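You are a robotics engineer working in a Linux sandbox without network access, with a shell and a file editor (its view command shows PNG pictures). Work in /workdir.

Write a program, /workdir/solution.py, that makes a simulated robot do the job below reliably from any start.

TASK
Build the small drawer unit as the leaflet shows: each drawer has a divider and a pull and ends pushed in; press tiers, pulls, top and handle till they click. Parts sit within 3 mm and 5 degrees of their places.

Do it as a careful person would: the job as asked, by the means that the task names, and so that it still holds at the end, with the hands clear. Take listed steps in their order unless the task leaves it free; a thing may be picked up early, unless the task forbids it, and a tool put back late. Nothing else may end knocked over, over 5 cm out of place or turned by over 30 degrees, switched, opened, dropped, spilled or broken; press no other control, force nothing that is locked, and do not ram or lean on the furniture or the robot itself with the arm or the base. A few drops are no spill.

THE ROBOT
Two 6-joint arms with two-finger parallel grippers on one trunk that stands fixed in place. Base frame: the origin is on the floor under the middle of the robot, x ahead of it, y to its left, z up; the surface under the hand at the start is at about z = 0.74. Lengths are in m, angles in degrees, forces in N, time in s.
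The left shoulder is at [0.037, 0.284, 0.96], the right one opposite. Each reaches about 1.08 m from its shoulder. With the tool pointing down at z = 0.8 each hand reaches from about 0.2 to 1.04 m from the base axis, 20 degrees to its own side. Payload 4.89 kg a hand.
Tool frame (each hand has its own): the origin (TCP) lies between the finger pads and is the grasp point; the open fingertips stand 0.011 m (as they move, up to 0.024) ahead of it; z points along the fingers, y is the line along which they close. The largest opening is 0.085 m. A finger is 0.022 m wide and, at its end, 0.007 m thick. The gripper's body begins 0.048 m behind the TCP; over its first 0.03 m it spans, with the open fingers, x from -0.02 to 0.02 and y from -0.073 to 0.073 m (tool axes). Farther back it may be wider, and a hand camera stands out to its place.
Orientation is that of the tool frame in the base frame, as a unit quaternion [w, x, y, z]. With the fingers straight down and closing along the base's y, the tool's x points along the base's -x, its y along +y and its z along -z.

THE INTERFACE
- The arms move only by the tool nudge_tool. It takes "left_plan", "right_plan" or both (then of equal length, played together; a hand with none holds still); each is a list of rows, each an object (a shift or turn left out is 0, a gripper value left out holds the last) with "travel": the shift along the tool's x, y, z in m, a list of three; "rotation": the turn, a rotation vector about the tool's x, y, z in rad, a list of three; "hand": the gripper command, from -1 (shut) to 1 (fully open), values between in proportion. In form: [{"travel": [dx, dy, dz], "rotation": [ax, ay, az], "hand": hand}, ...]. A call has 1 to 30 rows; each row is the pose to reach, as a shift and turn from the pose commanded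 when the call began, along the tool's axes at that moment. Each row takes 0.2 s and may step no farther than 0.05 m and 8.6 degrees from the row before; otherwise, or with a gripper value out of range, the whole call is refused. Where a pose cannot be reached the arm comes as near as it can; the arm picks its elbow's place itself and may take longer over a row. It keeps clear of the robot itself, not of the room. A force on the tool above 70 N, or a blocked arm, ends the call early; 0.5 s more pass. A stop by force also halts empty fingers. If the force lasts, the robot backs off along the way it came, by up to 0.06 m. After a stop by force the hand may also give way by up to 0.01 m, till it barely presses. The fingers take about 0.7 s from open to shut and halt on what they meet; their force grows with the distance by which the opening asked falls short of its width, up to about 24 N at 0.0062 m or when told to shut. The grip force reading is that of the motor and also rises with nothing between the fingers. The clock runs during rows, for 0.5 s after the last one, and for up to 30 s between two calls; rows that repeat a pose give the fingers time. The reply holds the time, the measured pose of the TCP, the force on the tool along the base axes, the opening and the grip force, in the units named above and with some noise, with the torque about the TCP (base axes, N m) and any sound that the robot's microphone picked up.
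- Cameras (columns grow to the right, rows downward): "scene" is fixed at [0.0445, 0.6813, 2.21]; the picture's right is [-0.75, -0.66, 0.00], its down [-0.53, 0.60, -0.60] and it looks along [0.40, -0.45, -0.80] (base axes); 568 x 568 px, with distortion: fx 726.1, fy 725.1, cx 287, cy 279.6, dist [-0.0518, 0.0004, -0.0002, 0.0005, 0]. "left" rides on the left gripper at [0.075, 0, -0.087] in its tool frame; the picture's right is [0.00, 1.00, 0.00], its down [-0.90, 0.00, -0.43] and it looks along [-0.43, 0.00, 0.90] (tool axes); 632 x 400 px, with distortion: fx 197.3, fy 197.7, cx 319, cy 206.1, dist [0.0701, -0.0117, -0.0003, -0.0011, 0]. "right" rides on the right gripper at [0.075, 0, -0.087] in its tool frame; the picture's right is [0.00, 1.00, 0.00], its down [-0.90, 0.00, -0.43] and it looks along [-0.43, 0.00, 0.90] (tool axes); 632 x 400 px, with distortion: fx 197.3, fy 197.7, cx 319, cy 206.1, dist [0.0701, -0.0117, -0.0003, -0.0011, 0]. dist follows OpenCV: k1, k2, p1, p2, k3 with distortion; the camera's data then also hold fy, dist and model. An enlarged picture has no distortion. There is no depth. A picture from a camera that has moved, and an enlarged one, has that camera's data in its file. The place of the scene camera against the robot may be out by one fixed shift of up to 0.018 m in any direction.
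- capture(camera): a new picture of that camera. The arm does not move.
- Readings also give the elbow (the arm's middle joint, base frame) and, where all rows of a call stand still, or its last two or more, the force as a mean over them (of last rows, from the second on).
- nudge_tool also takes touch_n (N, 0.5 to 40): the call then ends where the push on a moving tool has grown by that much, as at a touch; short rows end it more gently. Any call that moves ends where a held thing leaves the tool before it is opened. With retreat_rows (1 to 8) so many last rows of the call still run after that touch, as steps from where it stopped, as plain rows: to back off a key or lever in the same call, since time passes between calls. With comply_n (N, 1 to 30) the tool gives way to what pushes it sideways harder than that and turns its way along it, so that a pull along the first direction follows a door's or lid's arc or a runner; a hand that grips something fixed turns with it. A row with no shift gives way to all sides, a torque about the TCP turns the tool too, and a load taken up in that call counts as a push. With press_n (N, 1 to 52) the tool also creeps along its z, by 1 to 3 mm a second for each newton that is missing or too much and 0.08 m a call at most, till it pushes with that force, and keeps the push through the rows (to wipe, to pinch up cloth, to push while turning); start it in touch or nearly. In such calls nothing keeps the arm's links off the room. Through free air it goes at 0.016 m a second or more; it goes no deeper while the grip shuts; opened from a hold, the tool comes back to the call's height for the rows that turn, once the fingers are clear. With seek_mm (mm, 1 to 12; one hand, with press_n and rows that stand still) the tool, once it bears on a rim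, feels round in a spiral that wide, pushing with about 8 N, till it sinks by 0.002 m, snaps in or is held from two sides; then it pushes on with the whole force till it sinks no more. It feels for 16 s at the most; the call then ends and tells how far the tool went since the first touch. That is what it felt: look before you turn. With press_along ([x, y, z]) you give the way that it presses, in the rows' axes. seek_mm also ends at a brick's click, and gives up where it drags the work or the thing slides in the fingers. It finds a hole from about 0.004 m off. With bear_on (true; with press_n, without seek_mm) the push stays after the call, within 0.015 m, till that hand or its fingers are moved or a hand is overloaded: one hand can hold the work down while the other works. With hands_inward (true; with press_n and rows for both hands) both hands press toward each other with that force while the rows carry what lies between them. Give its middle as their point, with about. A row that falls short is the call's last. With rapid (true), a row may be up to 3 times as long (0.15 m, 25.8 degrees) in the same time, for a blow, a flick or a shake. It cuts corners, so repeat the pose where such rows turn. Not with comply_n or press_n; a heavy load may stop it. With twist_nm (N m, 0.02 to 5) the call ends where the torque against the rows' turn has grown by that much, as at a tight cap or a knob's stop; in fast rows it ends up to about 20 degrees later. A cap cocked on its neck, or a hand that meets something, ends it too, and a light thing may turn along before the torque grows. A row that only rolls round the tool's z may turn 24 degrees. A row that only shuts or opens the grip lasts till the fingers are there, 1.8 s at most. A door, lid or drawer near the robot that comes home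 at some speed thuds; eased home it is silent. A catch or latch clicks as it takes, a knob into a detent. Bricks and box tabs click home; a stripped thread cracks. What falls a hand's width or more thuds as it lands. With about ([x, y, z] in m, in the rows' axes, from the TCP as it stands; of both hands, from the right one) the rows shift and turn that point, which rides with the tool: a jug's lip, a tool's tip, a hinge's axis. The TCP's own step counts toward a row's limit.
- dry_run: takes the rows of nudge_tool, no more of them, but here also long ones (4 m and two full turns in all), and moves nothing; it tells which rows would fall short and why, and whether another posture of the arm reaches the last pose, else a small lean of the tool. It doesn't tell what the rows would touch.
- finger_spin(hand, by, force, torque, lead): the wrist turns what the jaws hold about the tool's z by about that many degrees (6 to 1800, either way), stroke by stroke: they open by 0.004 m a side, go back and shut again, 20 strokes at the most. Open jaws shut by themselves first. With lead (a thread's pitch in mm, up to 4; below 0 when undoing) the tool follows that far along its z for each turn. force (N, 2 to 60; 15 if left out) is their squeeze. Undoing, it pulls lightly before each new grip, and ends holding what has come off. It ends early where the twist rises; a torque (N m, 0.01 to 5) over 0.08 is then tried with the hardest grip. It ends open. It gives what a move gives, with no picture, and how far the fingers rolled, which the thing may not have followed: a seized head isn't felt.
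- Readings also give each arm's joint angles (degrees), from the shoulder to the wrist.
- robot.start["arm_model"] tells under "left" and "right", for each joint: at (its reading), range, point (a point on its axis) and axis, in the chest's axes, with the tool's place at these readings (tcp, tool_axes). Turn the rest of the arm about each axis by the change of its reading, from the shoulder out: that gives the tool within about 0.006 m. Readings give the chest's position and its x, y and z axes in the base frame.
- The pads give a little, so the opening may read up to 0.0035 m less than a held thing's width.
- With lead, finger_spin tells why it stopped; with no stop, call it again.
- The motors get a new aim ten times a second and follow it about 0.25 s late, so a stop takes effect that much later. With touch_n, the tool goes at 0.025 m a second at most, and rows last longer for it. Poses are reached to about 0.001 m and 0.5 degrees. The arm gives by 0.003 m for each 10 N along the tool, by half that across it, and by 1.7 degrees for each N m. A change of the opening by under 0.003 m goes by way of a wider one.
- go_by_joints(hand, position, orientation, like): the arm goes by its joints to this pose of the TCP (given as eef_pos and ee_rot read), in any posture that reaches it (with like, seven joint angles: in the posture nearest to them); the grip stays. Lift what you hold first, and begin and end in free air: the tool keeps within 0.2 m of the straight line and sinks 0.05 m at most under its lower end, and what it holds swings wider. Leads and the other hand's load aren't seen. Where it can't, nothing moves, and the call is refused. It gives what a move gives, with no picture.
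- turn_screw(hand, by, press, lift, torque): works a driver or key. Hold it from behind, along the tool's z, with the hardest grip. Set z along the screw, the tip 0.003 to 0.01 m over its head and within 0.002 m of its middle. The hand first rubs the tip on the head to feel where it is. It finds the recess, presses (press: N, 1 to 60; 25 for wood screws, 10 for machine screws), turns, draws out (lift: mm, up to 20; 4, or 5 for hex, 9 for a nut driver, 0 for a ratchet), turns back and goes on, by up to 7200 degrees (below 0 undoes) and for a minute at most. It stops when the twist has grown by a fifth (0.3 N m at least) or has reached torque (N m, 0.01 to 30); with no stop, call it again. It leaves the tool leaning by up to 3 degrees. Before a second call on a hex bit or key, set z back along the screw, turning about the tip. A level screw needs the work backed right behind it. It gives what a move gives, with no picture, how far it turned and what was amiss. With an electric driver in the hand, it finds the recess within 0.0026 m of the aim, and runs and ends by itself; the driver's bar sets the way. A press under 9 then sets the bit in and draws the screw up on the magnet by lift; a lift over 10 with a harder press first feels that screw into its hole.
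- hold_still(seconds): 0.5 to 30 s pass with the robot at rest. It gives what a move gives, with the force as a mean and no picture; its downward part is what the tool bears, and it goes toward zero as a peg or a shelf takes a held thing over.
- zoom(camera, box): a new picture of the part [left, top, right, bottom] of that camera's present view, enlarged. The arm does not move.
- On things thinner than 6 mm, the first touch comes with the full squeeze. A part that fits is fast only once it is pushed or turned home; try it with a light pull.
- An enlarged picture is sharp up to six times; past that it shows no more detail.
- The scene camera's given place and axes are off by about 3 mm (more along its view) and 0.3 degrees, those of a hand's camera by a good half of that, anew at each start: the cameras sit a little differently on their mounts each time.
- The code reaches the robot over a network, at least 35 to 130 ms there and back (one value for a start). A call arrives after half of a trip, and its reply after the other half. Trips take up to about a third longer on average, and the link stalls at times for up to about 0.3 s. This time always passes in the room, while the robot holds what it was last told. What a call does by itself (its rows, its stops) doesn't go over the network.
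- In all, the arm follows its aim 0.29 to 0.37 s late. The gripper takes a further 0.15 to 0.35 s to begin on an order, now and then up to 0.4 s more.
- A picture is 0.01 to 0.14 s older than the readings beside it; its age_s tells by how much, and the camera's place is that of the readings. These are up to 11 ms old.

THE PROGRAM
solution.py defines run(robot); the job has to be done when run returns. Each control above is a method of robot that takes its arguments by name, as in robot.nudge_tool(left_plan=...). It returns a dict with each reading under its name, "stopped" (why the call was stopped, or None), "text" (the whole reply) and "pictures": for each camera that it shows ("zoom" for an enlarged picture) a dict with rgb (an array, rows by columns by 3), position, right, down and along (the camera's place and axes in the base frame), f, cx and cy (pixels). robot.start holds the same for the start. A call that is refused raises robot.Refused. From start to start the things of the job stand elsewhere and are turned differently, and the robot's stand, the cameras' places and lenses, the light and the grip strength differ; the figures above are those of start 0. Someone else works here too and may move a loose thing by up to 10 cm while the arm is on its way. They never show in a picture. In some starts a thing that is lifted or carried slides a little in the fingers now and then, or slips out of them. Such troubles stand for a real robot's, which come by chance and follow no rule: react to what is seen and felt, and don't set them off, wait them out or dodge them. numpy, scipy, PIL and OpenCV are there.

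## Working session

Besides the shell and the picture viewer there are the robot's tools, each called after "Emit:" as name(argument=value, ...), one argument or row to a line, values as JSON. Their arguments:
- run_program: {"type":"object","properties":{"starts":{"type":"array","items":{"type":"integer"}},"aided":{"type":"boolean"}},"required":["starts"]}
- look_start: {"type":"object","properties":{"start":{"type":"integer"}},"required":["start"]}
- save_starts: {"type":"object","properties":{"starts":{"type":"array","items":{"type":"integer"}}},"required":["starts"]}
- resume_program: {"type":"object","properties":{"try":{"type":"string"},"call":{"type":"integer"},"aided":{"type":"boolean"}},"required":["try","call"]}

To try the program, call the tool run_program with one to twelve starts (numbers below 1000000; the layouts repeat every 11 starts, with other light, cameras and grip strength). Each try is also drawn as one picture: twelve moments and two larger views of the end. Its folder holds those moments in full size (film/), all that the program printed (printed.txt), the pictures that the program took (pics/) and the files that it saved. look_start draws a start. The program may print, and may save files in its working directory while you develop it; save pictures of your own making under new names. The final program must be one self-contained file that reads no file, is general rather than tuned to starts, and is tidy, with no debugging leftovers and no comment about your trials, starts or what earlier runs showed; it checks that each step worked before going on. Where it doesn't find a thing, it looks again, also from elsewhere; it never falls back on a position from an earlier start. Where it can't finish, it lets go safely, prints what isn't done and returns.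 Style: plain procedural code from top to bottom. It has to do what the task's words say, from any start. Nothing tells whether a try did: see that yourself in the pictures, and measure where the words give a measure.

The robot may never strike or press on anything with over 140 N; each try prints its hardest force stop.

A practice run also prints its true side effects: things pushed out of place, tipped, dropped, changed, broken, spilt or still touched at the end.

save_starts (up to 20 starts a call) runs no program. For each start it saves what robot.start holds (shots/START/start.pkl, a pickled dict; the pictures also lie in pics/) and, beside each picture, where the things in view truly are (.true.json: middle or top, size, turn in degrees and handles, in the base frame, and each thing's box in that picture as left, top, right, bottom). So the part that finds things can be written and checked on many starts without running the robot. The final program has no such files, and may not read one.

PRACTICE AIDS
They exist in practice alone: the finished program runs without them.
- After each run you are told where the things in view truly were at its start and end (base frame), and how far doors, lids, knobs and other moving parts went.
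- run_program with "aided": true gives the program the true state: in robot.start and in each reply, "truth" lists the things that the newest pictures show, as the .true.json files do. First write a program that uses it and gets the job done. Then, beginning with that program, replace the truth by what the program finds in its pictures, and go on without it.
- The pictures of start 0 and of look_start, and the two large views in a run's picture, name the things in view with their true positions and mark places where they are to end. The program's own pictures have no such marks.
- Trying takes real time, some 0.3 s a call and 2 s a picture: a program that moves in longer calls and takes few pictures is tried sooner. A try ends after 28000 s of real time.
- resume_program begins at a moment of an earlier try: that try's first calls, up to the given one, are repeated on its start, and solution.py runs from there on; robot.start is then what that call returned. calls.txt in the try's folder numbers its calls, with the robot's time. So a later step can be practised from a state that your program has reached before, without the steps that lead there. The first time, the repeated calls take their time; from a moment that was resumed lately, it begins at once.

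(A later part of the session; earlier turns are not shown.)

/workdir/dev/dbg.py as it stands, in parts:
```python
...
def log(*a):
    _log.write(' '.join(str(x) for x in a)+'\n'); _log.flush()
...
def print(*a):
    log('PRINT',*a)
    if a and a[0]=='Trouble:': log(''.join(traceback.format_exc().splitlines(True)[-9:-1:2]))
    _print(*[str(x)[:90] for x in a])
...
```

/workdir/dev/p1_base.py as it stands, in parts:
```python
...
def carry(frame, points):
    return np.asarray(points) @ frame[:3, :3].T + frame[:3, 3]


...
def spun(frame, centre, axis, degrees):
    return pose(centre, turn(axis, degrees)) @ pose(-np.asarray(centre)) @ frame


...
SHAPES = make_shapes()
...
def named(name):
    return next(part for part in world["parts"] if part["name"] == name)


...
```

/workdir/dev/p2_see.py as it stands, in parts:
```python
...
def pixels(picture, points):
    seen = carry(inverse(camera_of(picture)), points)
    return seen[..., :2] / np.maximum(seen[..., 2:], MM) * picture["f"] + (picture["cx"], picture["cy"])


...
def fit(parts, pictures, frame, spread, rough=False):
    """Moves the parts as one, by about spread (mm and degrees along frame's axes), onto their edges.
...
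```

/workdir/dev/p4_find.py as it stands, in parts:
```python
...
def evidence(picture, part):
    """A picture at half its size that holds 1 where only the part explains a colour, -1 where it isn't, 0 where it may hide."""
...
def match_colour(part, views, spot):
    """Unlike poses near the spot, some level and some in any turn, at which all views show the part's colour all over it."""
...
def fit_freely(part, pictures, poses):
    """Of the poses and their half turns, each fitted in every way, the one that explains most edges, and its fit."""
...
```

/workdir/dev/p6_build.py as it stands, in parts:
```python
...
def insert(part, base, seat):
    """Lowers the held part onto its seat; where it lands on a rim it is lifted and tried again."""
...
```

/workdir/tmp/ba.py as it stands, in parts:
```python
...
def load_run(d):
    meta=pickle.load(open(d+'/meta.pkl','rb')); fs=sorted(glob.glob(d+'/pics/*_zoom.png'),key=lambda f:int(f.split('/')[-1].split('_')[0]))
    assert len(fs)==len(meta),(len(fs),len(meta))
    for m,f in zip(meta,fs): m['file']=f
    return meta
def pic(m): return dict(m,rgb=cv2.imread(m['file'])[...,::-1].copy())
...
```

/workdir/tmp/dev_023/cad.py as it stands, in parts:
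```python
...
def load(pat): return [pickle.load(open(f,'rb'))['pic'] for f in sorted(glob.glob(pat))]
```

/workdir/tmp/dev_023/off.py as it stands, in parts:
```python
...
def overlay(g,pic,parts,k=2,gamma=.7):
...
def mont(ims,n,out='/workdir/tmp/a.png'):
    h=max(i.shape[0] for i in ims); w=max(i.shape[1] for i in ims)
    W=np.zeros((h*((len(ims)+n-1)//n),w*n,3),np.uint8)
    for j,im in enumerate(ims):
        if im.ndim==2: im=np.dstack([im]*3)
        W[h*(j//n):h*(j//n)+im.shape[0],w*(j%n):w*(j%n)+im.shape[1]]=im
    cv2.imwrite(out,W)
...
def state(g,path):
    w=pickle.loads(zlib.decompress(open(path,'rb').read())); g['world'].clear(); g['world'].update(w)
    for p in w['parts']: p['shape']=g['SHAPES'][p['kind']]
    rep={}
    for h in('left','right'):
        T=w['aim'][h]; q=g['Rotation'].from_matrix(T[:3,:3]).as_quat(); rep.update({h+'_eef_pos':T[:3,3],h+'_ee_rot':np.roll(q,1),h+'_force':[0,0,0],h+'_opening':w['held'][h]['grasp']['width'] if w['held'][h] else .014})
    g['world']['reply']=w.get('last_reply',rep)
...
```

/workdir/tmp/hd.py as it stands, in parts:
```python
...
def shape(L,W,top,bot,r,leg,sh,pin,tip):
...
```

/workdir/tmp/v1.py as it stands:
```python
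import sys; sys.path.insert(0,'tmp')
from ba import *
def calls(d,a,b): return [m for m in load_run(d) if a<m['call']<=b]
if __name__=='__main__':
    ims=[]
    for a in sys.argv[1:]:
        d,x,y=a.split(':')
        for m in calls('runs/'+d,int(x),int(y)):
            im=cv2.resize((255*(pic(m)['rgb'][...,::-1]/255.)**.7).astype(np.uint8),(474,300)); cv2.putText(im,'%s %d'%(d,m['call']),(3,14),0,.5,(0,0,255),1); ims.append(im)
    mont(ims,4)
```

```bash
cd /workdir && for d in runs/01[0-9]_* runs/02[0-2]_*; do if [ -f $d/log.txt ]; then grep -n -i -E "STOP:.*(left|leaves|slip|lost|no longer)" $d/log.txt | head -3 | while read l; do n=${l%%:*}; echo "## $d"; sed -n "$((n-4)),$((n))p" $d/log.txt | grep -E "^#|^>>" | cut -c1-200; sed -n "1,${n}p" $d/log.txt | grep ">> pick_up" | tail -1; done; fi; done
```

```text
## runs/015_start5
#74 t163.2 l[4] [754.5, -65.0, 821.4] F[0.2, -0.1, -0.3] o2.7   
#75 t164.7 l[6] [754.9, -64.7, 817.4] F[-0.2, -0.3, 1.2] o2.7 {'touch_n': 3} STOP:stopped in row 5 (left hand): the force on the tool changed by as much as was asked; the commanded pose now li 
## runs/015_start5
#75 t164.7 l[6] [754.9, -64.7, 817.4] F[-0.2, -0.3, 1.2] o2.7 {'touch_n': 3} STOP:stopped in row 5 (left hand): the force on the tool changed by as much as was asked; the commanded pose now li 
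#76 t166.0 l[3] [754.8, -65.0, 822.2] F[0.0, 0.8, -0.7] o2.7   
#77 t167.3 l[3] [750.1, -64.0, 822.1] F[-0.8, 0.1, 1.2] o2.7   
#78 t169.0 l[6] [751.0, -65.0, 817.3] F[-0.4, 0.4, 0.8] o2.7 {'touch_n': 3} STOP:stopped in row 5 (left hand): the force on the tool changed by as much as was asked; the commanded pose now li 
## runs/015_start5
#78 t169.0 l[6] [751.0, -65.0, 817.3] F[-0.4, 0.4, 0.8] o2.7 {'touch_n': 3} STOP:stopped in row 5 (left hand): the force on the tool changed by as much as was asked; the commanded pose now li 
#79 t170.4 l[3] [750.8, -64.3, 821.9] F[0.2, -0.3, 0.5] o2.7   
#80 t171.3 l[1] [752.4, -66.0, 822.2] F[-0.1, -1.4, 0.5] o2.7   
#81 t172.9 l[7] [752.4, -65.8, 817.3] F[0.0, 0.1, 0.9] o2.7 {'touch_n': 3} STOP:stopped in row 5 (left hand): the force on the tool changed by as much as was asked; the commanded pose now li 
## runs/016_start5
## runs/016_start5
#169 t299.2 r[19] [812.1, -184.7, 992.2] F[0.3, 0.5, -0.9] o35.4   
#172 t301.5 l[4] [679.8, -61.8, 873.1] F[0.7, -0.5, -0.5] o3.0   
#173 t303.7 l[6] [679.9, -63.0, 863.1] F[0.6, -0.1, 0.7] o3.0 {'touch_n': 3} STOP:stopped in row 6 (left hand): the force on the tool changed by as much as was asked; the commanded pose now li 
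## runs/016_start5
#178 t313.5 l[23] [719.0, -61.9, 908.1] F[-0.1, 0.8, 0.1] o0.3   
#179 t317.4 l[16] [743.0, -61.9, 921.5] F[-0.7, -0.1, -0.1] o0.3   
#180 t319.1 l[5] [743.0, -61.8, 865.0] F[0.4, 0.1, 0.3] o0.3   
#181 t321.2 l[7] [742.8, -62.1, 860.9] F[-0.4, -0.3, 0.2] o0.3 {'touch_n': 2} STOP:stopped in row 7 (left hand): the force on the tool changed by as much as was asked; the commanded pose now li 
## runs/017_start1
#29 t75.0 l[1] [1020.3, 374.9, 846.7] F[0.2, -0.5, -1.1] o2.8   
#30 t79.2 l[17] [1020.0, 371.6, 785.3] F[0.6, -0.6, 0.4] o2.8 {'touch_n': 3} STOP:stopped in row 17 (left hand): the force on the tool changed by as much as was asked; the commanded pose now l 
>> pick_up ('yellow tier', 'left', 'tilt', 25, 'w', 3.0, [-48.0, -26.0, 44.0], 14.1)
## runs/017_start5
#76 t167.6 l[8] [750.7, -61.8, 822.6] F[0.7, -0.5, -0.3] o2.8   
#77 t171.9 l[17] [750.5, -62.8, 784.5] F[-0.1, -0.1, 0.3] o2.8 {'touch_n': 3} STOP:stopped in row 17 (left hand): the force on the tool changed by as much as was asked; the commanded pose now l 
>> pick_up ('divider 3', 'left', 'tilt', 0, 'w', 2.9, [0.0, 0.0, 38.0], 0.1)
## runs/017_start5
#91 t198.0 l[8] [744.4, -13.5, 837.5] F[0.7, 0.5, -1.2] o2.7   
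#92 t200.1 l[6] [744.7, -13.4, 826.7] F[-0.1, -0.8, -2.2] o2.7 {'touch_n': 3} STOP:stopped in row 6 (left hand): the force on the tool changed by as much as was asked; the commanded pose now li heard:
>> pick_up ('purple tier', 'left', 'tilt', 0, 'w', 3.0, [-48.0, 4.0, 42.0], 0.9)
## runs/018_start1
#29 t80.6 l[1] [1017.6, 374.2, 845.9] F[0.3, 0.6, -1.1] o2.8   
#30 t84.9 l[17] [1017.3, 370.3, 783.8] F[0.4, -0.4, 0.8] o2.8 {'touch_n': 3} STOP:stopped in row 17 (left hand): the force on the tool changed by as much as was asked; the commanded pose now l 
>> pick_up ('yellow tier', 'left', 'tilt', 25, 'w', 3.0, [-48.0, -26.0, 44.0], 14.1)
## runs/018_start1
#87 t204.2 l[9] [750.4, -15.8, 818.4] F[0.2, -0.3, -0.2] o2.8   
#88 t205.5 l[17] [750.3, -15.6, 815.1] F[-0.3, -0.2, 0.7] o2.8 {'touch_n': 3} STOP:stopped in row 3 (left hand): the force on the tool changed by as much as was asked; the commanded pose now li 
>> pick_up ('divider 1', 'left', 'tilt', 0, 'w', 2.9, [0.0, 0.0, 38.0], 0.0)
## runs/018_start1
#89 t206.9 l[3] [750.5, -15.6, 821.7] F[0.0, -0.3, 0.6] o2.8   
#90 t208.2 l[3] [750.1, -15.6, 818.8] F[-0.1, 0.1, 0.3] o2.8   
#91 t209.7 l[17] [750.5, -15.8, 814.9] F[0.5, -1.2, 0.4] o2.8 {'touch_n': 3} STOP:stopped in row 4 (left hand): the force on the tool changed by as much as was asked; the commanded pose now li 
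>> pick_up ('divider 1', 'left', 'tilt', 0, 'w', 2.9, [0.0, 0.0, 38.0], 0.0)
## runs/018_start5
#76 t171.1 l[8] [752.1, -59.7, 822.4] F[0.0, 0.2, -0.5] o2.9   
#77 t172.5 l[17] [751.4, -58.9, 818.6] F[0.7, 0.5, 0.1] o2.9 {'touch_n': 3} STOP:stopped in row 4 (left hand): the force on the tool changed by as much as was asked; the commanded pose now li 
>> pick_up ('divider 3', 'left', 'tilt', 0, 'w', 2.9, [0.0, 0.0, 38.0], 0.1)
## runs/018_start5
#78 t173.8 l[3] [751.5, -58.6, 825.3] F[0.1, 0.3, 0.3] o2.9   
#79 t175.1 l[3] [752.0, -59.7, 823.0] F[0.0, 0.1, -0.2] o2.9   
#80 t179.3 l[17] [750.4, -60.4, 785.5] F[-0.7, 0.0, -0.6] o2.9 {'touch_n': 3} STOP:stopped in row 17 (left hand): the force on the tool changed by as much as was asked; the commanded pose now l 
>> pick_up ('divider 3', 'left', 'tilt', 0, 'w', 2.9, [0.0, 0.0, 38.0], 0.1)
## runs/018_start5
#94 t205.2 l[8] [744.6, -12.6, 838.5] F[-0.5, 0.4, 0.1] o3.0   
#95 t207.1 l[6] [744.2, -12.2, 827.5] F[-1.3, 0.4, 0.2] o3.0 {'touch_n': 3} STOP:stopped in row 6 (left hand): the force on the tool changed by as much as was asked; the commanded pose now li 
>> pick_up ('purple tier', 'left', 'tilt', 0, 'w', 3.0, [-48.0, 4.0, 42.0], 0.9)
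## runs/020_start11
#29 t96.1 l[1] [1024.9, 333.1, 845.4] F[0.6, -0.3, -0.9] o2.8   
#30 t100.4 l[17] [1024.9, 333.3, 782.5] F[0.3, -0.4, 0.7] o2.8 {'touch_n': 3} STOP:stopped in row 17 (left hand): the force on the tool changed by as much as was asked; the commanded pose now l 
>> pick_up ('yellow tier', 'left', 'tilt', 25, 'w', 3.0, [-10.0, 64.0, 44.0], 13.1)
## runs/020_start11
#91 t223.6 l[8] [749.8, -12.1, 823.2] F[-0.2, -0.6, -0.7] o2.7   
#92 t225.1 l[17] [749.7, -12.2, 816.7] F[-0.6, 0.0, 0.7] o2.7 {'touch_n': 3} STOP:stopped in row 4 (left hand): the force on the tool changed by as much as was asked; the commanded pose now li 
>> pick_up ('divider 2', 'left', 'tilt', 0, 'w', 2.9, [0.0, 0.0, 38.0], 0.0)
## runs/020_start11
#91 t223.6 l[8] [749.8, -12.1, 823.2] F[-0.2, -0.6, -0.7] o2.7   
#92 t225.1 l[17] [749.7, -12.2, 816.7] F[-0.6, 0.0, 0.7] o2.7 {'touch_n': 3} STOP:stopped in row 4 (left hand): the force on the tool changed by as much as was asked; the commanded pose now li 
#93 t231.8 l[2] [747.9, -9.8, 783.9] F[-0.4, 0.2, 5.0] o2.7 {'press_n': 8, 'seek_mm': 4, 'press_along': [0.015384723081984852, 0.02414913500934544, 0.9995899807290942]} STOP:stopped in row 2 (left han
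>> pick_up ('divider 2', 'left', 'tilt', 0, 'w', 2.9, [0.0, 0.0, 38.0], 0.0)
## runs/020_start13
#79 t198.1 l[8] [797.6, -41.8, 819.9] F[-0.4, 0.1, -0.1] o2.9   
#80 t199.3 l[17] [798.2, -43.0, 816.9] F[-0.3, -0.1, 1.6] o2.9 {'touch_n': 3} STOP:stopped in row 3 (left hand): the force on the tool changed by as much as was asked; the commanded pose now li 
>> pick_up ('divider 1', 'left', 'tilt', 0, 'w', 2.9, [0.0, 0.0, 38.0], 0.0)
## runs/020_start13
#79 t198.1 l[8] [797.6, -41.8, 819.9] F[-0.4, 0.1, -0.1] o2.9   
#80 t199.3 l[17] [798.2, -43.0, 816.9] F[-0.3, -0.1, 1.6] o2.9 {'touch_n': 3} STOP:stopped in row 3 (left hand): the force on the tool changed by as much as was asked; the commanded pose now li 
#81 t203.3 l[2] [798.8, -42.4, 809.1] F[0.0, 1.2, 6.0] o2.9 {'press_n': 8, 'seek_mm': 4, 'press_along': [-0.014029711624818229, -0.01987842516787048, 0.9997039638835936]} STOP:stopped in row 2 (left h
>> pick_up ('divider 1', 'left', 'tilt', 0, 'w', 2.9, [0.0, 0.0, 38.0], 0.0)
## runs/020_start13
#85 t207.7 l[5] [800.5, -42.0, 818.9] F[0.3, 0.0, -0.2] o2.9   
#86 t208.9 l[17] [801.1, -41.4, 816.9] F[-0.3, -0.5, 0.6] o2.9 {'touch_n': 3} STOP:stopped in row 3 (left hand): the force on the tool changed by as much as was asked; the commanded pose now li 
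>> pick_up ('divider 1', 'left', 'tilt', 0, 'w', 2.9, [0.0, 0.0, 38.0], 0.0)
## runs/021_start14
#29 t94.8 l[1] [986.5, 293.2, 845.5] F[-0.1, -0.4, -0.9] o3.0   
#30 t99.0 l[17] [986.6, 293.6, 782.6] F[-0.3, 0.0, -0.3] o3.0 {'touch_n': 3} STOP:stopped in row 17 (left hand): the force on the tool changed by as much as was asked; the commanded pose now l 
>> pick_up ('yellow tier', 'left', 'tilt', 15, 'w', 3.0, [-48.0, 10.0, 44.0], 11.4)
## runs/021_start14
#89 t220.3 l[8] [711.6, 31.2, 822.7] F[0.1, -0.1, -0.5] o2.6   
#90 t221.8 l[17] [711.8, 32.3, 817.4] F[0.6, -0.3, 0.4] o2.6 {'touch_n': 3} STOP:stopped in row 4 (left hand): the force on the tool changed by as much as was asked; the commanded pose now li 
>> pick_up ('divider 1', 'left', 'tilt', 0, 'w', 2.9, [0.0, 0.0, 38.0], 0.0)
## runs/021_start14
#91 t223.2 l[3] [712.1, 33.5, 824.3] F[0.2, 0.0, 0.4] o2.6   
#92 t224.5 l[3] [712.7, 31.3, 822.5] F[-0.2, -0.1, -0.2] o2.6   
#93 t228.7 l[17] [710.8, 30.3, 784.5] F[0.6, 0.1, -0.2] o2.6 {'touch_n': 3} STOP:stopped in row 17 (left hand): the force on the tool changed by as much as was asked; the commanded pose now l 
>> pick_up ('divider 1', 'left', 'tilt', 0, 'w', 2.9, [0.0, 0.0, 38.0], 0.0)
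## runs/021_start15
#29 t97.1 l[1] [718.0, 237.6, 845.6] F[0.2, 0.3, -1.5] o2.8   
#30 t101.5 l[17] [716.2, 236.9, 782.5] F[0.3, 0.6, -0.9] o2.8 {'touch_n': 3} STOP:stopped in row 17 (left hand): the force on the tool changed by as much as was asked; the commanded pose now l 
>> pick_up ('yellow tier', 'left', 'tilt', 0, 'w', 3.0, [-48.0, 4.0, 42.0], 4.2)
## runs/021_start15
#88 t221.1 l[8] [752.6, -28.8, 822.8] F[0.6, -0.4, -0.1] o2.9   
#89 t225.3 l[17] [752.7, -29.0, 784.2] F[0.2, 0.1, -0.6] o2.9 {'touch_n': 3} STOP:stopped in row 17 (left hand): the force on the tool changed by as much as was asked; the commanded pose now l 
>> pick_up ('divider 2', 'left', 'tilt', 0, 'w', 2.9, [0.0, 0.0, 38.0], 0.0)
## runs/021_start15
#96 t240.1 l[11] [655.5, 151.7, 782.2] F[0.6, -0.4, 0.2] o13.9 {'touch_n': 5}  
#97 t241.6 l[1] [655.5, 151.8, 782.2] F[-0.0, 0.1, 0.1] o2.5   
#98 t244.1 l[9] [655.7, 152.6, 848.2] F[0.2, -0.3, -1.1] o2.5   
#99 t246.4 l[12] [709.0, 71.7, 855.1] F[0.1, 0.5, 0.6] o0.1  STOP:stopped in row 8 (left hand): the held thing left the tool; the commanded pose is now the measured one 
>> pick_up ('purple tier', 'left', 'tilt', 0, 'w', 3.0, [-48.0, 4.0, 42.0], 0.3)
## runs/021_start17
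#29 t96.4 l[1] [716.1, 162.0, 845.2] F[0.3, -0.6, -1.0] o2.9   
#30 t100.7 l[17] [716.9, 162.2, 783.4] F[-0.3, 0.4, -1.0] o2.9 {'touch_n': 3} STOP:stopped in row 17 (left hand): the force on the tool changed by as much as was asked; the commanded pose now l 
>> pick_up ('purple tier', 'left', 'tilt', 0, 'w', 3.0, [-48.0, 4.0, 42.0], 1.6)
## runs/021_start17
#89 t226.9 l[8] [752.0, 39.9, 822.9] F[-0.4, 0.6, 0.0] o2.8   
#90 t228.5 l[17] [751.9, 39.7, 816.6] F[0.7, 0.0, 0.4] o2.8 {'touch_n': 3} STOP:stopped in row 4 (left hand): the force on the tool changed by as much as was asked; the commanded pose now li 
>> pick_up ('divider 1', 'left', 'tilt', 0, 'w', 2.9, [0.0, 0.0, 38.0], 0.0)
## runs/021_start17
#91 t229.9 l[3] [751.8, 39.6, 824.3] F[-0.6, 0.0, -0.6] o2.8   
#92 t231.3 l[3] [751.8, 39.8, 822.2] F[-0.1, 0.1, -0.3] o2.8   
#93 t232.8 l[17] [751.9, 39.5, 816.5] F[0.3, 0.0, 0.7] o2.8 {'touch_n': 3} STOP:stopped in row 4 (left hand): the force on the tool changed by as much as was asked; the commanded pose now li 
>> pick_up ('divider 1', 'left', 'tilt', 0, 'w', 2.9, [0.0, 0.0, 38.0], 0.0)
## runs/021_start18
#89 t219.3 l[8] [753.0, 10.9, 821.1] F[-0.1, 0.8, -0.5] o2.7   
#90 t223.4 l[17] [752.8, 11.4, 784.4] F[0.9, -0.8, 0.3] o2.7 {'touch_n': 3} STOP:stopped in row 17 (left hand): the force on the tool changed by as much as was asked; the commanded pose now l 
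>> pick_up ('divider 1', 'left', 'tilt', 0, 'w', 2.9, [0.0, 0.0, 38.0], 0.0)
## runs/021_start18
#104 t245.7 l[8] [746.4, 58.7, 836.2] F[-0.4, 0.5, -1.0] o2.9   
#105 t247.7 l[6] [746.5, 57.9, 825.5] F[0.0, -0.6, -2.8] o2.9 {'touch_n': 3} STOP:stopped in row 6 (left hand): the force on the tool changed by as much as was asked; the commanded pose now li heard: 
>> pick_up ('purple tier', 'left', 'tilt', 0, 'w', 3.0, [-48.0, 4.0, 42.0], 0.1)
## runs/021_start18
#155 t352.5 l[8] [755.1, 11.6, 866.0] F[0.5, 0.4, -0.4] o3.1   
#156 t356.5 l[17] [755.3, 11.6, 829.2] F[0.0, -0.1, 1.3] o3.1 {'touch_n': 3} STOP:stopped in row 17 (left hand): the force on the tool changed by as much as was asked; the commanded pose now l 
>> pick_up ('divider 2', 'left', 'tilt', 0, 'w', 2.9, [0.0, 0.0, 38.0], 0.0)
## runs/021_start19
#91 t226.8 l[8] [801.2, 1.7, 822.8] F[0.0, 0.6, -0.4] o2.6   
#92 t228.1 l[17] [801.2, 1.8, 819.1] F[0.7, -0.6, -0.7] o2.6 {'touch_n': 3} STOP:stopped in row 4 (left hand): the force on the tool changed by as much as was asked; the commanded pose now li 
>> pick_up ('divider 1', 'left', 'tilt', 0, 'w', 2.9, [0.0, 0.0, 38.0], 0.0)
## runs/021_start19
#93 t229.5 l[3] [801.6, 2.7, 825.5] F[-0.7, 1.0, 0.2] o2.6   
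#94 t230.8 l[3] [801.6, 0.3, 823.4] F[0.2, -0.0, -0.1] o2.6   
#95 t232.4 l[17] [801.4, 0.1, 816.9] F[0.2, 0.1, 0.7] o2.6 {'touch_n': 3} STOP:stopped in row 5 (left hand): the force on the tool changed by as much as was asked; the commanded pose now li 
>> pick_up ('divider 1', 'left', 'tilt', 0, 'w', 2.9, [0.0, 0.0, 38.0], 0.0)
## runs/021_start19
#99 t236.5 l[3] [802.3, -0.4, 822.5] F[-0.0, -0.0, 0.1] o2.6   
#100 t238.0 l[17] [802.2, -0.4, 817.4] F[0.3, -0.6, 0.8] o2.6 {'touch_n': 3} STOP:stopped in row 4 (left hand): the force on the tool changed by as much as was asked; the commanded pose now li 
>> pick_up ('divider 1', 'left', 'tilt', 0, 'w', 2.9, [0.0, 0.0, 38.0], 0.0)
## runs/021_start20
#29 t97.3 l[1] [1000.6, 368.7, 847.3] F[0.3, 0.2, -0.8] o2.6   
#30 t101.6 l[17] [1001.0, 367.9, 784.3] F[1.0, 0.0, -0.9] o2.6 {'touch_n': 3} STOP:stopped in row 17 (left hand): the force on the tool changed by as much as was asked; the commanded pose now l 
>> pick_up ('yellow tier', 'left', 'tilt', 10, 'w', 3.0, [-4.0, 64.0, 43.0], 13.1)
## runs/021_start20
#104 t273.0 l[8] [744.0, -39.3, 821.6] F[0.1, -0.8, -0.4] o2.7   
#105 t277.2 l[17] [742.5, -39.0, 784.5] F[0.3, 0.1, 0.7] o2.7 {'touch_n': 3} STOP:stopped in row 17 (left hand): the force on the tool changed by as much as was asked; the commanded pose now l 
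>> pick_up ('divider 1', 'left', 'tilt', 0, 'w', 2.9, [0.0, 0.0, 38.0], 0.0)
## runs/021_start20
#119 t303.4 l[8] [796.0, -41.4, 837.7] F[-0.2, -0.2, -0.7] o2.8   
#120 t305.3 l[6] [796.1, -40.8, 826.4] F[-0.5, 0.7, -0.4] o2.8 {'touch_n': 3} STOP:stopped in row 6 (left hand): the force on the tool changed by as much as was asked; the commanded pose now li heard:
>> pick_up ('purple tier', 'left', 'tilt', 0, 'w', 3.0, [0.0, 64.0, 42.0], 0.6)
## runs/022_start15
#29 t91.0 l[1] [717.5, 238.2, 845.5] F[0.1, 0.3, -1.3] o2.6   
#30 t95.1 l[17] [716.5, 236.9, 787.2] F[0.6, 0.5, -0.2] o2.6 {'touch_n': 3} STOP:stopped in row 17 (left hand): the force on the tool changed by as much as was asked; the commanded pose now l 
>> pick_up ('yellow tier', 'left', 'tilt', 0, 'w', 3.0, [-48.0, 4.0, 42.0], 4.0)
## runs/022_start15
#88 t215.0 l[8] [751.0, -29.5, 820.6] F[0.1, -0.3, -0.5] o2.9   
#89 t217.7 l[29] [751.2, -31.8, 816.1] F[0.8, -0.1, 1.7] o2.9 {'touch_n': 3} STOP:stopped in row 11 (left hand): the force on the tool changed by as much as was asked; the commanded pose now l 
>> pick_up ('divider 2', 'left', 'tilt', 0, 'w', 2.9, [0.0, 0.0, 38.0], 0.0)
## runs/022_start15
#90 t219.1 l[3] [751.6, -31.4, 821.4] F[0.8, 0.0, 0.2] o2.9   
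#91 t220.8 l[5] [750.2, -28.6, 819.8] F[0.1, -0.3, 0.0] o2.9   
#92 t224.3 l[29] [749.4, -33.8, 813.2] F[0.0, -0.7, 2.6] o2.9 {'touch_n': 3} STOP:stopped in row 14 (left hand): the force on the tool changed by as much as was asked; the commanded pose now l 
>> pick_up ('divider 2', 'left', 'tilt', 0, 'w', 2.9, [0.0, 0.0, 38.0], 0.0)
## runs/022_start19
#90 t215.3 l[8] [805.3, 1.1, 820.9] F[-0.5, -0.1, -0.6] o2.9   
#91 t221.7 l[29] [804.9, 0.8, 784.4] F[0.3, -0.1, 0.6] o2.9 {'touch_n': 3} STOP:stopped in row 29 (left hand): the force on the tool changed by as much as was asked; the commanded pose now l 
>> pick_up ('divider 1', 'left', 'tilt', 0, 'w', 2.9, [0.0, 0.0, 38.0], 0.0)
## runs/022_start19
#105 t247.1 l[8] [799.7, 48.7, 839.0] F[0.1, -0.1, -0.3] o2.9   
#106 t249.1 l[6] [798.5, 50.0, 827.2] F[0.2, 0.1, -1.0] o2.9 {'touch_n': 3} STOP:stopped in row 6 (left hand): the force on the tool changed by as much as was asked; the commanded pose now li heard: s
>> pick_up ('purple tier', 'left', 'tilt', 0, 'w', 3.0, [-48.0, 4.0, 42.0], 1.0)
## runs/022_start19
#155 t353.3 l[8] [807.5, 3.3, 866.0] F[0.4, 0.2, 0.5] o2.7   
#156 t359.7 l[29] [809.1, 1.9, 829.1] F[0.4, 0.9, 0.3] o2.7 {'touch_n': 3} STOP:stopped in row 29 (left hand): the force on the tool changed by as much as was asked; the commanded pose now l 
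>> pick_up ('divider 2', 'left', 'tilt', 0, 'w', 2.9, [0.0, 0.0, 38.0], 0.7)
## runs/022_start21
#29 t87.5 l[1] [716.3, 237.7, 842.7] F[-0.3, 0.5, -0.7] o3.1   
#30 t91.8 l[17] [716.0, 237.6, 780.9] F[-0.8, 0.3, -0.2] o3.1 {'touch_n': 3} STOP:stopped in row 17 (left hand): the force on the tool changed by as much as was asked; the commanded pose now l 
>> pick_up ('yellow tier', 'left', 'tilt', 0, 'w', 3.0, [-48.0, 4.0, 42.0], 3.9)
## runs/022_start21
#88 t206.2 l[8] [730.8, -38.5, 822.6] F[0.3, 0.1, -0.6] o2.8   
#89 t212.5 l[29] [732.8, -38.9, 784.7] F[-0.3, 0.3, 1.3] o2.8 {'touch_n': 3} STOP:stopped in row 29 (left hand): the force on the tool changed by as much as was asked; the commanded pose now l 
>> pick_up ('divider 1', 'left', 'tilt', 0, 'w', 2.9, [0.0, 0.0, 38.0], 0.0)
## runs/022_start21
#103 t237.6 l[8] [786.4, -42.9, 835.3] F[-0.4, -0.4, -1.8] o2.9   
#104 t239.8 l[6] [785.6, -41.2, 824.1] F[-0.5, 0.7, 0.7] o2.9 {'touch_n': 3} STOP:stopped in row 6 (left hand): the force on the tool changed by as much as was asked; the commanded pose now li 
>> pick_up ('purple tier', 'left', 'tilt', 0, 'w', 3.0, [0.0, 64.0, 42.0], 0.8)
## runs/022_start23
#31 t99.8 l[1] [1009.5, 319.5, 845.5] F[0.0, -0.3, -1.5] o2.5   
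#32 t103.9 l[17] [1009.1, 320.2, 783.3] F[0.2, -0.4, -0.4] o2.5 {'touch_n': 3} STOP:stopped in row 17 (left hand): the force on the tool changed by as much as was asked; the commanded pose now l 
>> pick_up ('yellow tier', 'left', 'tilt', 15, 'w', 3.0, [48.0, -2.0, 44.0], 13.7)
## runs/022_start23
#91 t224.6 l[8] [752.0, -20.3, 821.9] F[-0.7, 0.7, -0.8] o2.9   
#92 t228.2 l[29] [751.5, -23.7, 813.2] F[-0.2, 0.6, 0.1] o2.9 {'touch_n': 3} STOP:stopped in row 15 (left hand): the force on the tool changed by as much as was asked; the commanded pose now l 
>> pick_up ('divider 1', 'left', 'tilt', 0, 'w', 2.9, [0.0, 0.0, 38.0], 0.0)
## runs/022_start23
#93 t229.7 l[4] [751.7, -23.0, 823.6] F[-1.0, 0.4, -0.2] o2.9   
#94 t231.2 l[4] [751.1, -19.7, 822.0] F[0.2, 0.0, -0.2] o2.9   
#95 t234.6 l[29] [750.5, -23.2, 814.1] F[-0.8, 2.1, 1.4] o2.9 {'touch_n': 3} STOP:stopped in row 14 (left hand): the force on the tool changed by as much as was asked; the commanded pose now l 
>> pick_up ('divider 1', 'left', 'tilt', 0, 'w', 2.9, [0.0, 0.0, 38.0], 0.0)
## runs/022_start24
#77 t195.3 l[8] [801.3, -41.8, 822.4] F[0.7, -0.3, -0.6] o2.9   
#78 t201.7 l[29] [800.5, -40.9, 784.6] F[0.2, 0.4, 0.7] o2.9 {'touch_n': 3} STOP:stopped in row 29 (left hand): the force on the tool changed by as much as was asked; the commanded pose now l 
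>> pick_up ('divider 1', 'left', 'tilt', 0, 'w', 2.9, [0.0, 0.0, 38.0], 0.0)
## runs/022_start24
#92 t225.0 l[8] [798.3, 6.5, 837.0] F[-0.9, -0.5, -1.6] o2.7   
#93 t226.9 l[6] [798.2, 7.1, 827.2] F[-0.2, -0.4, 1.6] o2.7 {'touch_n': 3} STOP:stopped in row 6 (left hand): the force on the tool changed by as much as was asked; the commanded pose now li 
>> pick_up ('purple tier', 'left', 'tilt', 5, 'w', 3.0, [-48.0, 6.0, 43.0], 0.7)
## runs/022_start24
#148 t345.0 l[8] [801.9, -40.7, 865.9] F[0.9, 0.0, 0.5] o2.7   
#149 t351.5 l[29] [801.7, -41.4, 829.9] F[0.0, -0.4, 0.7] o2.7 {'touch_n': 3} STOP:stopped in row 29 (left hand): the force on the tool changed by as much as was asked; the commanded pose now l 
>> pick_up ('divider 2', 'left', 'tilt', 0, 'w', 2.9, [0.0, 0.0, 38.0], 0.3)
## runs/022_start25
#29 t85.6 l[1] [988.9, 293.7, 846.7] F[-0.3, 0.7, -1.0] o3.0   
#30 t89.7 l[17] [986.9, 292.5, 788.9] F[0.2, 0.1, 1.1] o3.0 {'touch_n': 3} STOP:stopped in row 17 (left hand): the force on the tool changed by as much as was asked; the commanded pose now l 
>> pick_up ('yellow tier', 'left', 'tilt', 15, 'w', 3.0, [-48.0, 10.0, 44.0], 11.4)
## runs/022_start25
#89 t209.0 l[8] [713.7, 30.0, 821.3] F[0.4, -0.8, -0.9] o2.5   
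#90 t215.2 l[29] [713.7, 28.6, 785.1] F[-0.1, 0.0, 0.3] o2.5 {'touch_n': 3} STOP:stopped in row 28 (left hand): the force on the tool changed by as much as was asked; the commanded pose now l 
>> pick_up ('divider 1', 'left', 'tilt', 0, 'w', 2.9, [0.0, 0.0, 38.0], 0.0)
## runs/022_start25
#105 t242.5 l[8] [706.7, 77.4, 836.0] F[0.7, 0.0, -0.8] o2.7   
#106 t244.5 l[6] [707.0, 77.1, 826.7] F[0.1, -0.3, 0.4] o2.7 {'touch_n': 3} STOP:stopped in row 6 (left hand): the force on the tool changed by as much as was asked; the commanded pose now li 
>> pick_up ('purple tier', 'left', 'tilt', 0, 'w', 3.0, [-48.0, 4.0, 42.0], 0.4)
## runs/022_start26
#29 t90.0 l[1] [700.6, 237.4, 844.6] F[0.3, 0.5, -1.7] o3.1   
#30 t94.4 l[17] [702.0, 238.0, 782.0] F[0.4, 0.3, -0.1] o3.1 {'touch_n': 3} STOP:stopped in row 17 (left hand): the force on the tool changed by as much as was asked; the commanded pose now l 
>> pick_up ('yellow tier', 'left', 'tilt', 0, 'w', 3.0, [-48.0, 4.0, 42.0], 4.6)
## runs/022_start26
#88 t210.7 l[8] [742.5, -31.4, 820.9] F[-0.2, -0.3, -0.1] o2.9   
#89 t217.1 l[29] [743.4, -32.8, 784.7] F[-0.6, -0.1, 0.0] o2.9 {'touch_n': 3} STOP:stopped in row 29 (left hand): the force on the tool changed by as much as was asked; the commanded pose now l 
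>> pick_up ('divider 2', 'left', 'tilt', 0, 'w', 2.9, [0.0, 0.0, 38.0], 0.0)
## runs/022_start26
#104 t246.8 l[8] [737.8, -78.8, 836.4] F[-0.7, -0.5, 0.0] o2.8   
#105 t248.5 l[6] [738.4, -78.9, 826.7] F[-0.2, -0.5, -0.9] o2.8 {'touch_n': 3} STOP:stopped in row 6 (left hand): the force on the tool changed by as much as was asked; the commanded pose now li heard
>> pick_up ('purple tier', 'left', 'tilt', 0, 'w', 3.0, [48.0, 4.0, 42.0], 0.3)
## runs/022_start27
#77 t187.7 l[8] [752.2, -62.4, 823.3] F[-0.1, 1.9, 0.3] o2.7   
#78 t194.4 l[29] [752.8, -61.5, 784.7] F[0.3, 0.2, 0.7] o2.7 {'touch_n': 3} STOP:stopped in row 29 (left hand): the force on the tool changed by as much as was asked; the commanded pose now l 
>> pick_up ('divider 3', 'left', 'tilt', 0, 'w', 2.9, [0.0, 0.0, 38.0], 0.1)
## runs/022_start27
#92 t219.8 l[8] [745.7, -12.5, 837.4] F[-0.5, -0.7, -0.6] o2.7   
#93 t221.9 l[6] [746.0, -13.9, 826.3] F[0.1, 0.9, 0.6] o2.7 {'touch_n': 3} STOP:stopped in row 6 (left hand): the force on the tool changed by as much as was asked; the commanded pose now li 
>> pick_up ('purple tier', 'left', 'tilt', 0, 'w', 3.0, [-48.0, 4.0, 42.0], 0.9)
## runs/022_start27
#151 t339.5 l[8] [757.4, -61.4, 864.8] F[1.3, 0.2, 0.0] o2.9   
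#152 t346.1 l[29] [757.2, -61.6, 830.1] F[-0.1, 0.5, 0.4] o2.9 {'touch_n': 3} STOP:stopped in row 29 (left hand): the force on the tool changed by as much as was asked; the commanded pose now l 
>> pick_up ('divider 2', 'left', 'tilt', 0, 'w', 2.9, [0.0, 0.0, 38.0], 0.1)sed: invalid option -- '1'
Usage: sed [OPTION]... {script-only-if-no-other-script} [input-file]...

  -n, --quiet, --silent
                 suppress automatic printing of pattern space
      --debug
                 annotate program execution
  -e script, --expression=script
                 add the script to the commands to be executed
  -f script-file, --file=script-file
                 add the contents of script-file to the commands to be executed
  --follow-symlinks
                 follow symlinks when processing in place
  -i[SUFFIX], --in-place[=SUFFIX]
                 edit files in place (makes backup if SUFFIX supplied)
  -l N, --line-length=N
                 specify the desired line-wrap length for the 'l' command
  --posix
                 disable all GNU extensions.
  -E, -r, --regexp-extended
                 use extended regular expressions in the script
                 (for portability use POSIX -E).
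  -s, --separate
                 consider files as separate rather than as a single,
                 continuous long stream.
      --sandbox
                 operate in sandbox mode (disable e/r/w commands).
  -u, --unbuffered
                 load minimal amounts of data from the input files and flush
                 the output buffers more often
  -z, --null-data
                 separate lines by NUL characters
      --help     display this help and exit
      --version  output version information and exit

If no -e, --expression, -f, or --file option is given, then the first
non-option argument is taken as the sed script to interpret.  All
remaining arguments are names of input files; if no input files are
specified, then the standard input is read.

GNU sed home page: <https://www.gnu.org/software/sed/>.
General help using GNU software: <https://www.gnu.org/gethelp/>.
```

```bash
cd /workdir && cat > tmp/rc.py <<'E'
# replays 'recognise' states
import sys,re,time; sys.path.insert(0,'tmp')
from v1 import *
def recs(d):
    L=open(d+'/log.txt').read().split('\n'); out=[]
    for i,l in enumerate(L):
        m=re.match(r'== state (\d+) recognise (.*) real',l)
        if m:
            x=next(x for x in L[i:] if x.startswith('>> recognise')); f=next((x for x in L[i:] if x.startswith('<< fit_freely')),'')
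            a=eval(x[13:]); out.append((int(m[1]),m[2],np.array(a[0])/1000,a[1],f[14:]))
    return out
_M={}
def setup(d,c,name):
    state(g,d+'/state_%03d.pkl'%c); part=named(name)
    if d not in _M: _M[d]=load_run(d)
    M=_M[d]; upto=[m for m in M if m['call']<=c]
    far=[m for m in upto if abs(m['f']/M[0]['f']-1)<.06][-8:]
    part['pose']=None
    return part,[pic(m) for m in far],[pic(m) for m in upto[-4:]]
def get(a):
    d,c=a.split(':'); d='runs/'+d; c,name,spot,true,was=next(h for h in recs(d) if h[0]==int(c))
    return setup(d,c,name)+(spot,true,was)
def evim(v): return np.uint8(127+127*np.clip(v['rgb'],-1,1))
def crop(p,im,c,k,w=200,h=160):
    u,v=(k*pixels(p,c)).astype(int); im=cv2.copyMakeBorder(im,400,400,400,400,0); u=np.clip(u,0,im.shape[1]-800)+400; v=np.clip(v,0,im.shape[0]-800)+400; return im[v-h:v+h,u-w:u+w]
E
cat > tmp/v5.py <<'E'
import sys; sys.path.insert(0,'tmp')
from rc import *
ims=[]
for a in sys.argv[1:]:
    part,far,close,spot,true,was=get(a); print(a,true,was); c=np.array(eval(was)[1])/1000
    for p in close: ims.append(crop(p,overlay(g,p,[],3),c,3))
mont(ims,4)
E
python tmp/v5.py 024_start5:295 024_start5:677 024_start8:648 024_start8:96 024_start7:524
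```

```text
024_start5:295 [([833.0, -169.0, 752.0], -96.0, 90)] ([0.63, 0.87, 594.36], [833.2, -168.7, 750.9], [-0.01, -1.0, -0.0], 'gap', 0.3, True)
024_start5:677 [([1041.0, -292.0, 749.0], 88.0, 180)] ([0.63, 0.88, 576.34], [1041.8, -292.1, 748.5], [-0.0, 0.01, 1.0], 'gap', 0.3, True)
024_start8:648 [([828.0, -306.0, 752.0], 132.0, 90)] ([0.67, 0.9, 690.36], [828.3, -306.0, 751.4], [0.0, -1.0, -0.0], 'gap', 0.7, True)
024_start8:96 [([793.0, -400.0, 749.0], -64.0, 0), ([850.0, -369.0, 749.0], 53.0, 0)] ([0.81, 0.9, 856.14], [849.6, -368.3, 748.9], [-0.0, -0.0, 1.0], 'gap', 0.0, True)
024_start7:524 [([643.0, -311.0, 749.0], -36.0, 180)] ([0.64, 0.84, 709.21], [642.2, -311.7, 748.0], [-0.0, -0.0, -1.0], 'gap', -0.3, True)
```

View /workdir/tmp/a.png

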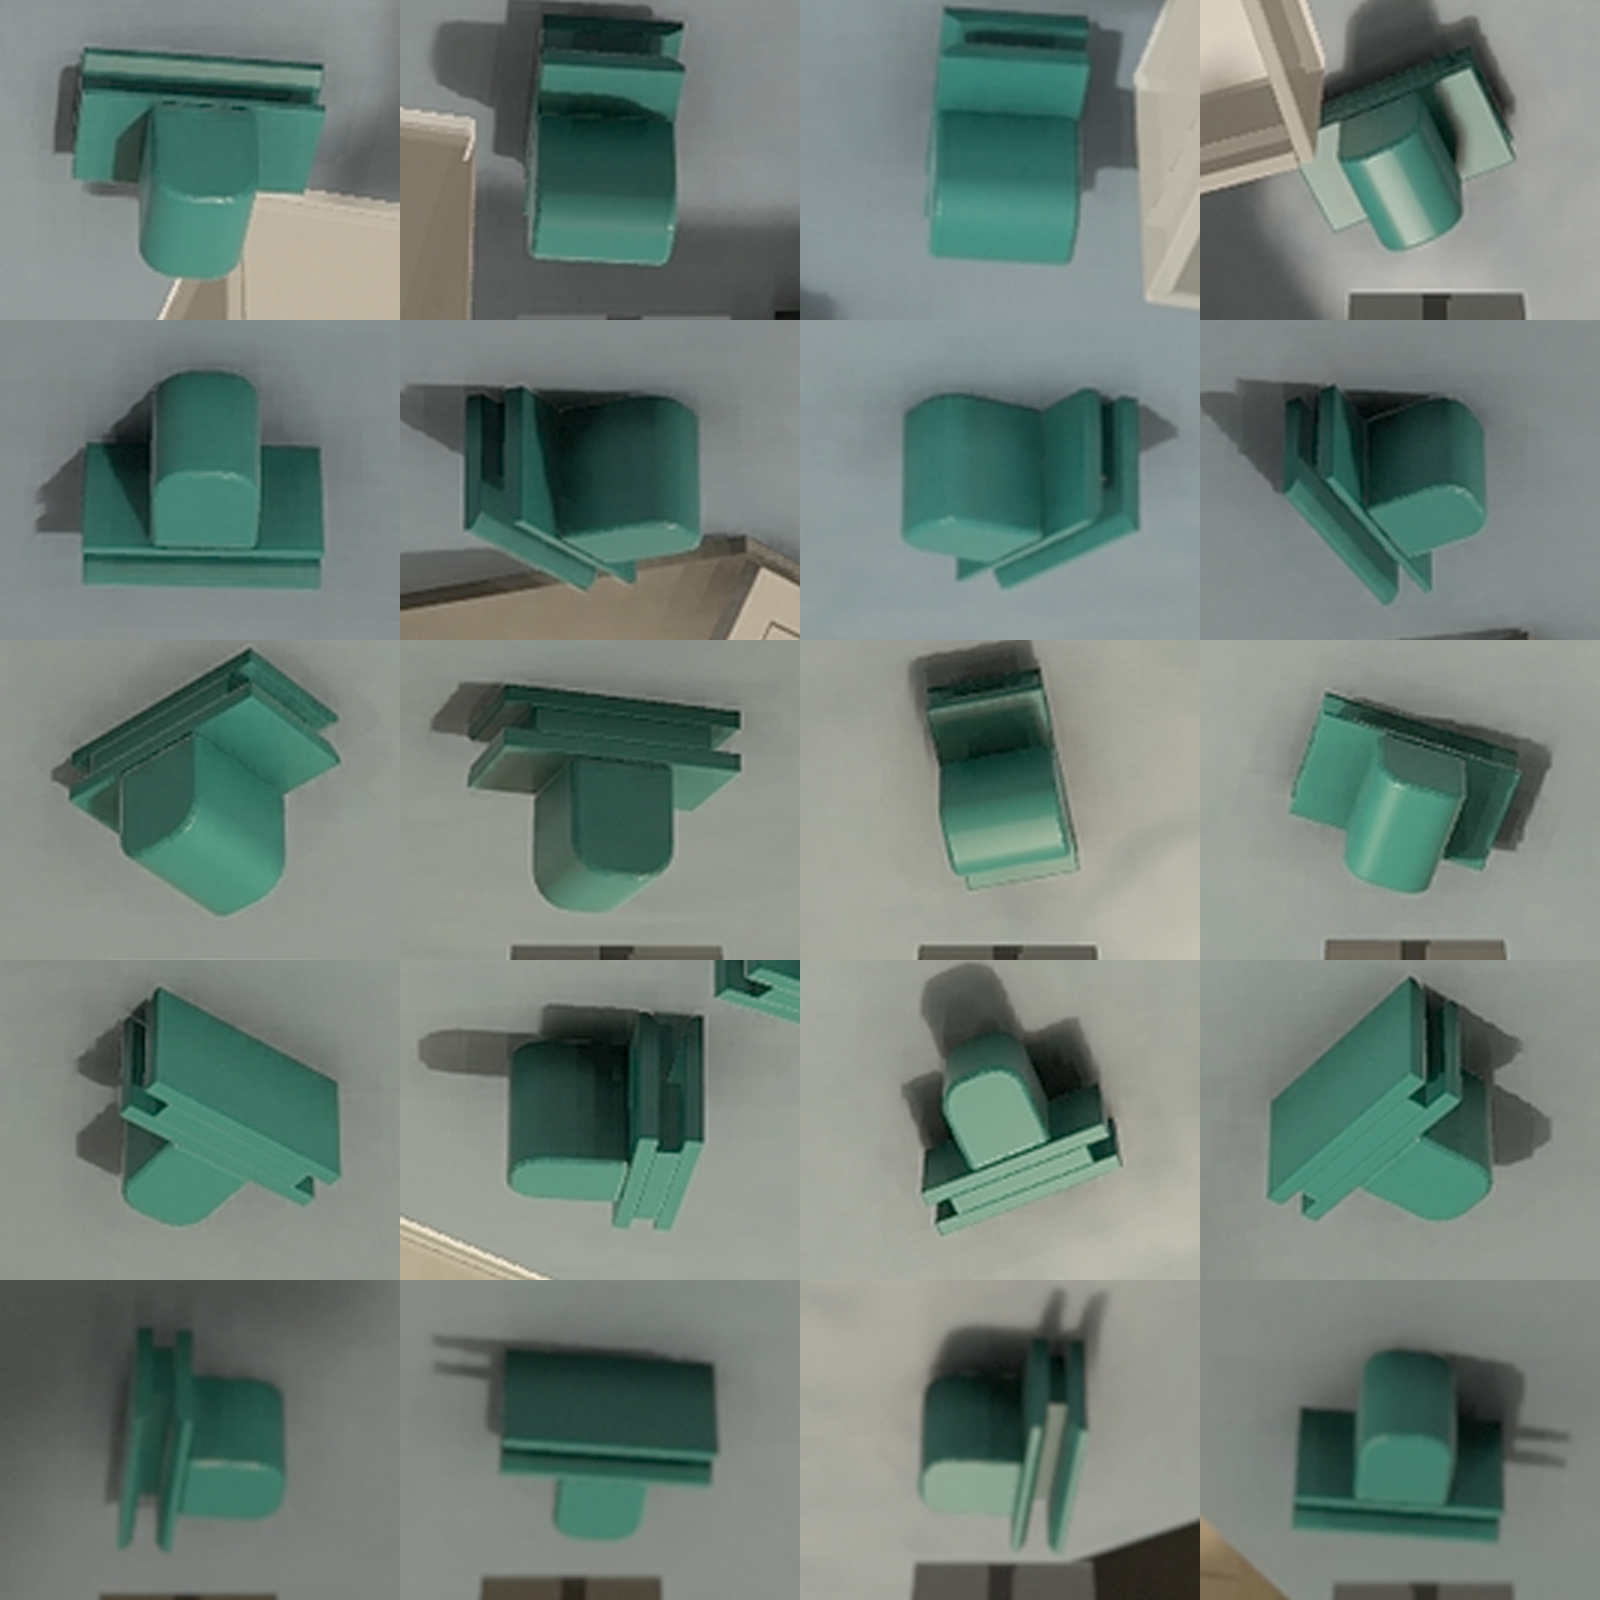

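```bash
cd /workdir && cat > tmp/t3.py <<'E'
import sys; sys.path.insert(0,'tmp')
from rc import *
import pickle
cases=['024_start5:295','024_start5:677','024_start8:648','024_start8:96','024_start7:524','024_start2:82','024_start2:97','024_start2:111','024_start2:125','024_start5:472','024_start5:771','024_start7:94','024_start7:363','024_start8:309','024_start8:322','024_start8:401','024_start8:827']
out={}
for a in cases:
    part,far,close,spot,true,was=get(a); views=[evidence(p,part) for p in close]
    T,r=fit_freely(part,close,match_colour(part,views,np.array(eval(was)[1])/1000)); out[a]=T
    F=spun(T,carry(T,part['shape']['middle']),T[:3,1],180)
    t=min(true,key=lambda t:np.linalg.norm(np.array(t[0])-1000*carry(T,part['shape']['middle'])))
    print(a,t,'xyaw',[round(np.degrees(np.arctan2(P[1,0],P[0,0]))) for P in(T,F)],np.round(T[2,:3],2),round(r['gain']),flush=True)
pickle.dump(out,open('tmp/pulls.pkl','wb'))
E
time python tmp/t3.py
```

```text
024_start5:295 ([833.0, -169.0, 752.0], -96.0, 90) xyaw [84, -96] [-0.01 -1.   -0.  ] 596
024_start5:677 ([1041.0, -292.0, 749.0], 88.0, 180) xyaw [-92, 88] [-0.    0.01  1.  ] 577
024_start8:648 ([828.0, -306.0, 752.0], 132.0, 90) xyaw [132, -48] [-0.   -1.   -0.01] 673
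024_start8:96 ([850.0, -369.0, 749.0], 53.0, 0) xyaw [53, -127] [-0.  0.  1.] 858
024_start7:524 ([643.0, -311.0, 749.0], -36.0, 180) xyaw [-36, 144] [-0. -0. -1.] 710
024_start2:82 ([772.0, -120.0, 751.0], 94.0, 90) xyaw [96, -84] [0.82 0.58 0.02] 664
024_start2:97 ([765.0, -127.0, 751.0], 98.0, 90) xyaw [97, -83] [ 0.81  0.58 -0.  ] 630
024_start2:111 ([763.0, -128.0, 751.0], 102.0, 90) xyaw [102, -78] [0.82 0.58 0.  ] 610
024_start2:125 ([761.0, -143.0, 751.0], 109.0, 90) xyaw [110, -70] [0.81 0.59 0.03] 607
024_start5:472 ([719.0, 119.0, 749.0], 90.0, 180) xyaw [90, -90] [-0.  0. -1.] 798
024_start5:771 ([719.0, 121.0, 749.0], 89.0, 180) xyaw [89, -91] [-0. -0. -1.] 689
024_start7:94 ([780.0, -162.0, 752.0], -102.0, 90) xyaw [-102, 78] [-0.01 -1.   -0.  ] 486
024_start7:363 ([729.0, -86.0, 751.0], 93.0, 90) xyaw [92, -88] [-0.81  0.59  0.  ] 518
024_start8:309 ([781.0, -65.0, 752.0], 127.0, 90) xyaw [127, -53] [ 0.01  1.   -0.01] 559
024_start8:322 ([781.0, -65.0, 752.0], 127.0, 90) xyaw [126, -54] [0.15 0.99 0.  ] 639
024_start8:401 ([779.0, -63.0, 752.0], 124.0, 90) xyaw [-56, 124] [-0.09  1.    0.  ] 561
024_start8:827 ([779.0, -165.0, 749.0], 90.0, 180) xyaw [90, -90] [-0.   -0.01 -1.  ] 623
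real	1m38.724s
user	2m29.212s
sys	0m0.488s
```

```bash
cd /workdir && cat > tmp/t4.py <<'E'
import sys; sys.path.insert(0,'tmp')
from rc import *
import pickle
P=pickle.load(open('tmp/pulls.pkl','rb')); mid=SHAPES['pull']['middle']
def flip(T): return spun(T,carry(T,mid),T[:3,1],180)
for a in('024_start5:295','024_start5:677','024_start8:401'): P[a]=flip(P[a])
if __name__=='__main__':
  ims=[]
  for a,k in (('024_start5:295',2),('024_start5:295',1),('024_start5:677',1),('024_start5:677',2),('024_start7:524',0),('024_start7:524',2),('024_start8:96',1),('024_start8:648',0),('024_start5:472',0),('024_start5:472',1),('024_start5:472',2),('024_start5:472',3)):
    part,far,close,spot,true,was=get(a); p=close[k]; T=fit([dict(part,pose=P[a])],[p],P[a],[.5]*3+[.3]*3)['move']@P[a]
    ims.append(crop(p,overlay(g,p,[dict(part,pose=T)],5,.6),carry(T,mid),5,230,230))
  mont(ims,4)
E
python tmp/t4.py
```

```text
(no output)
```

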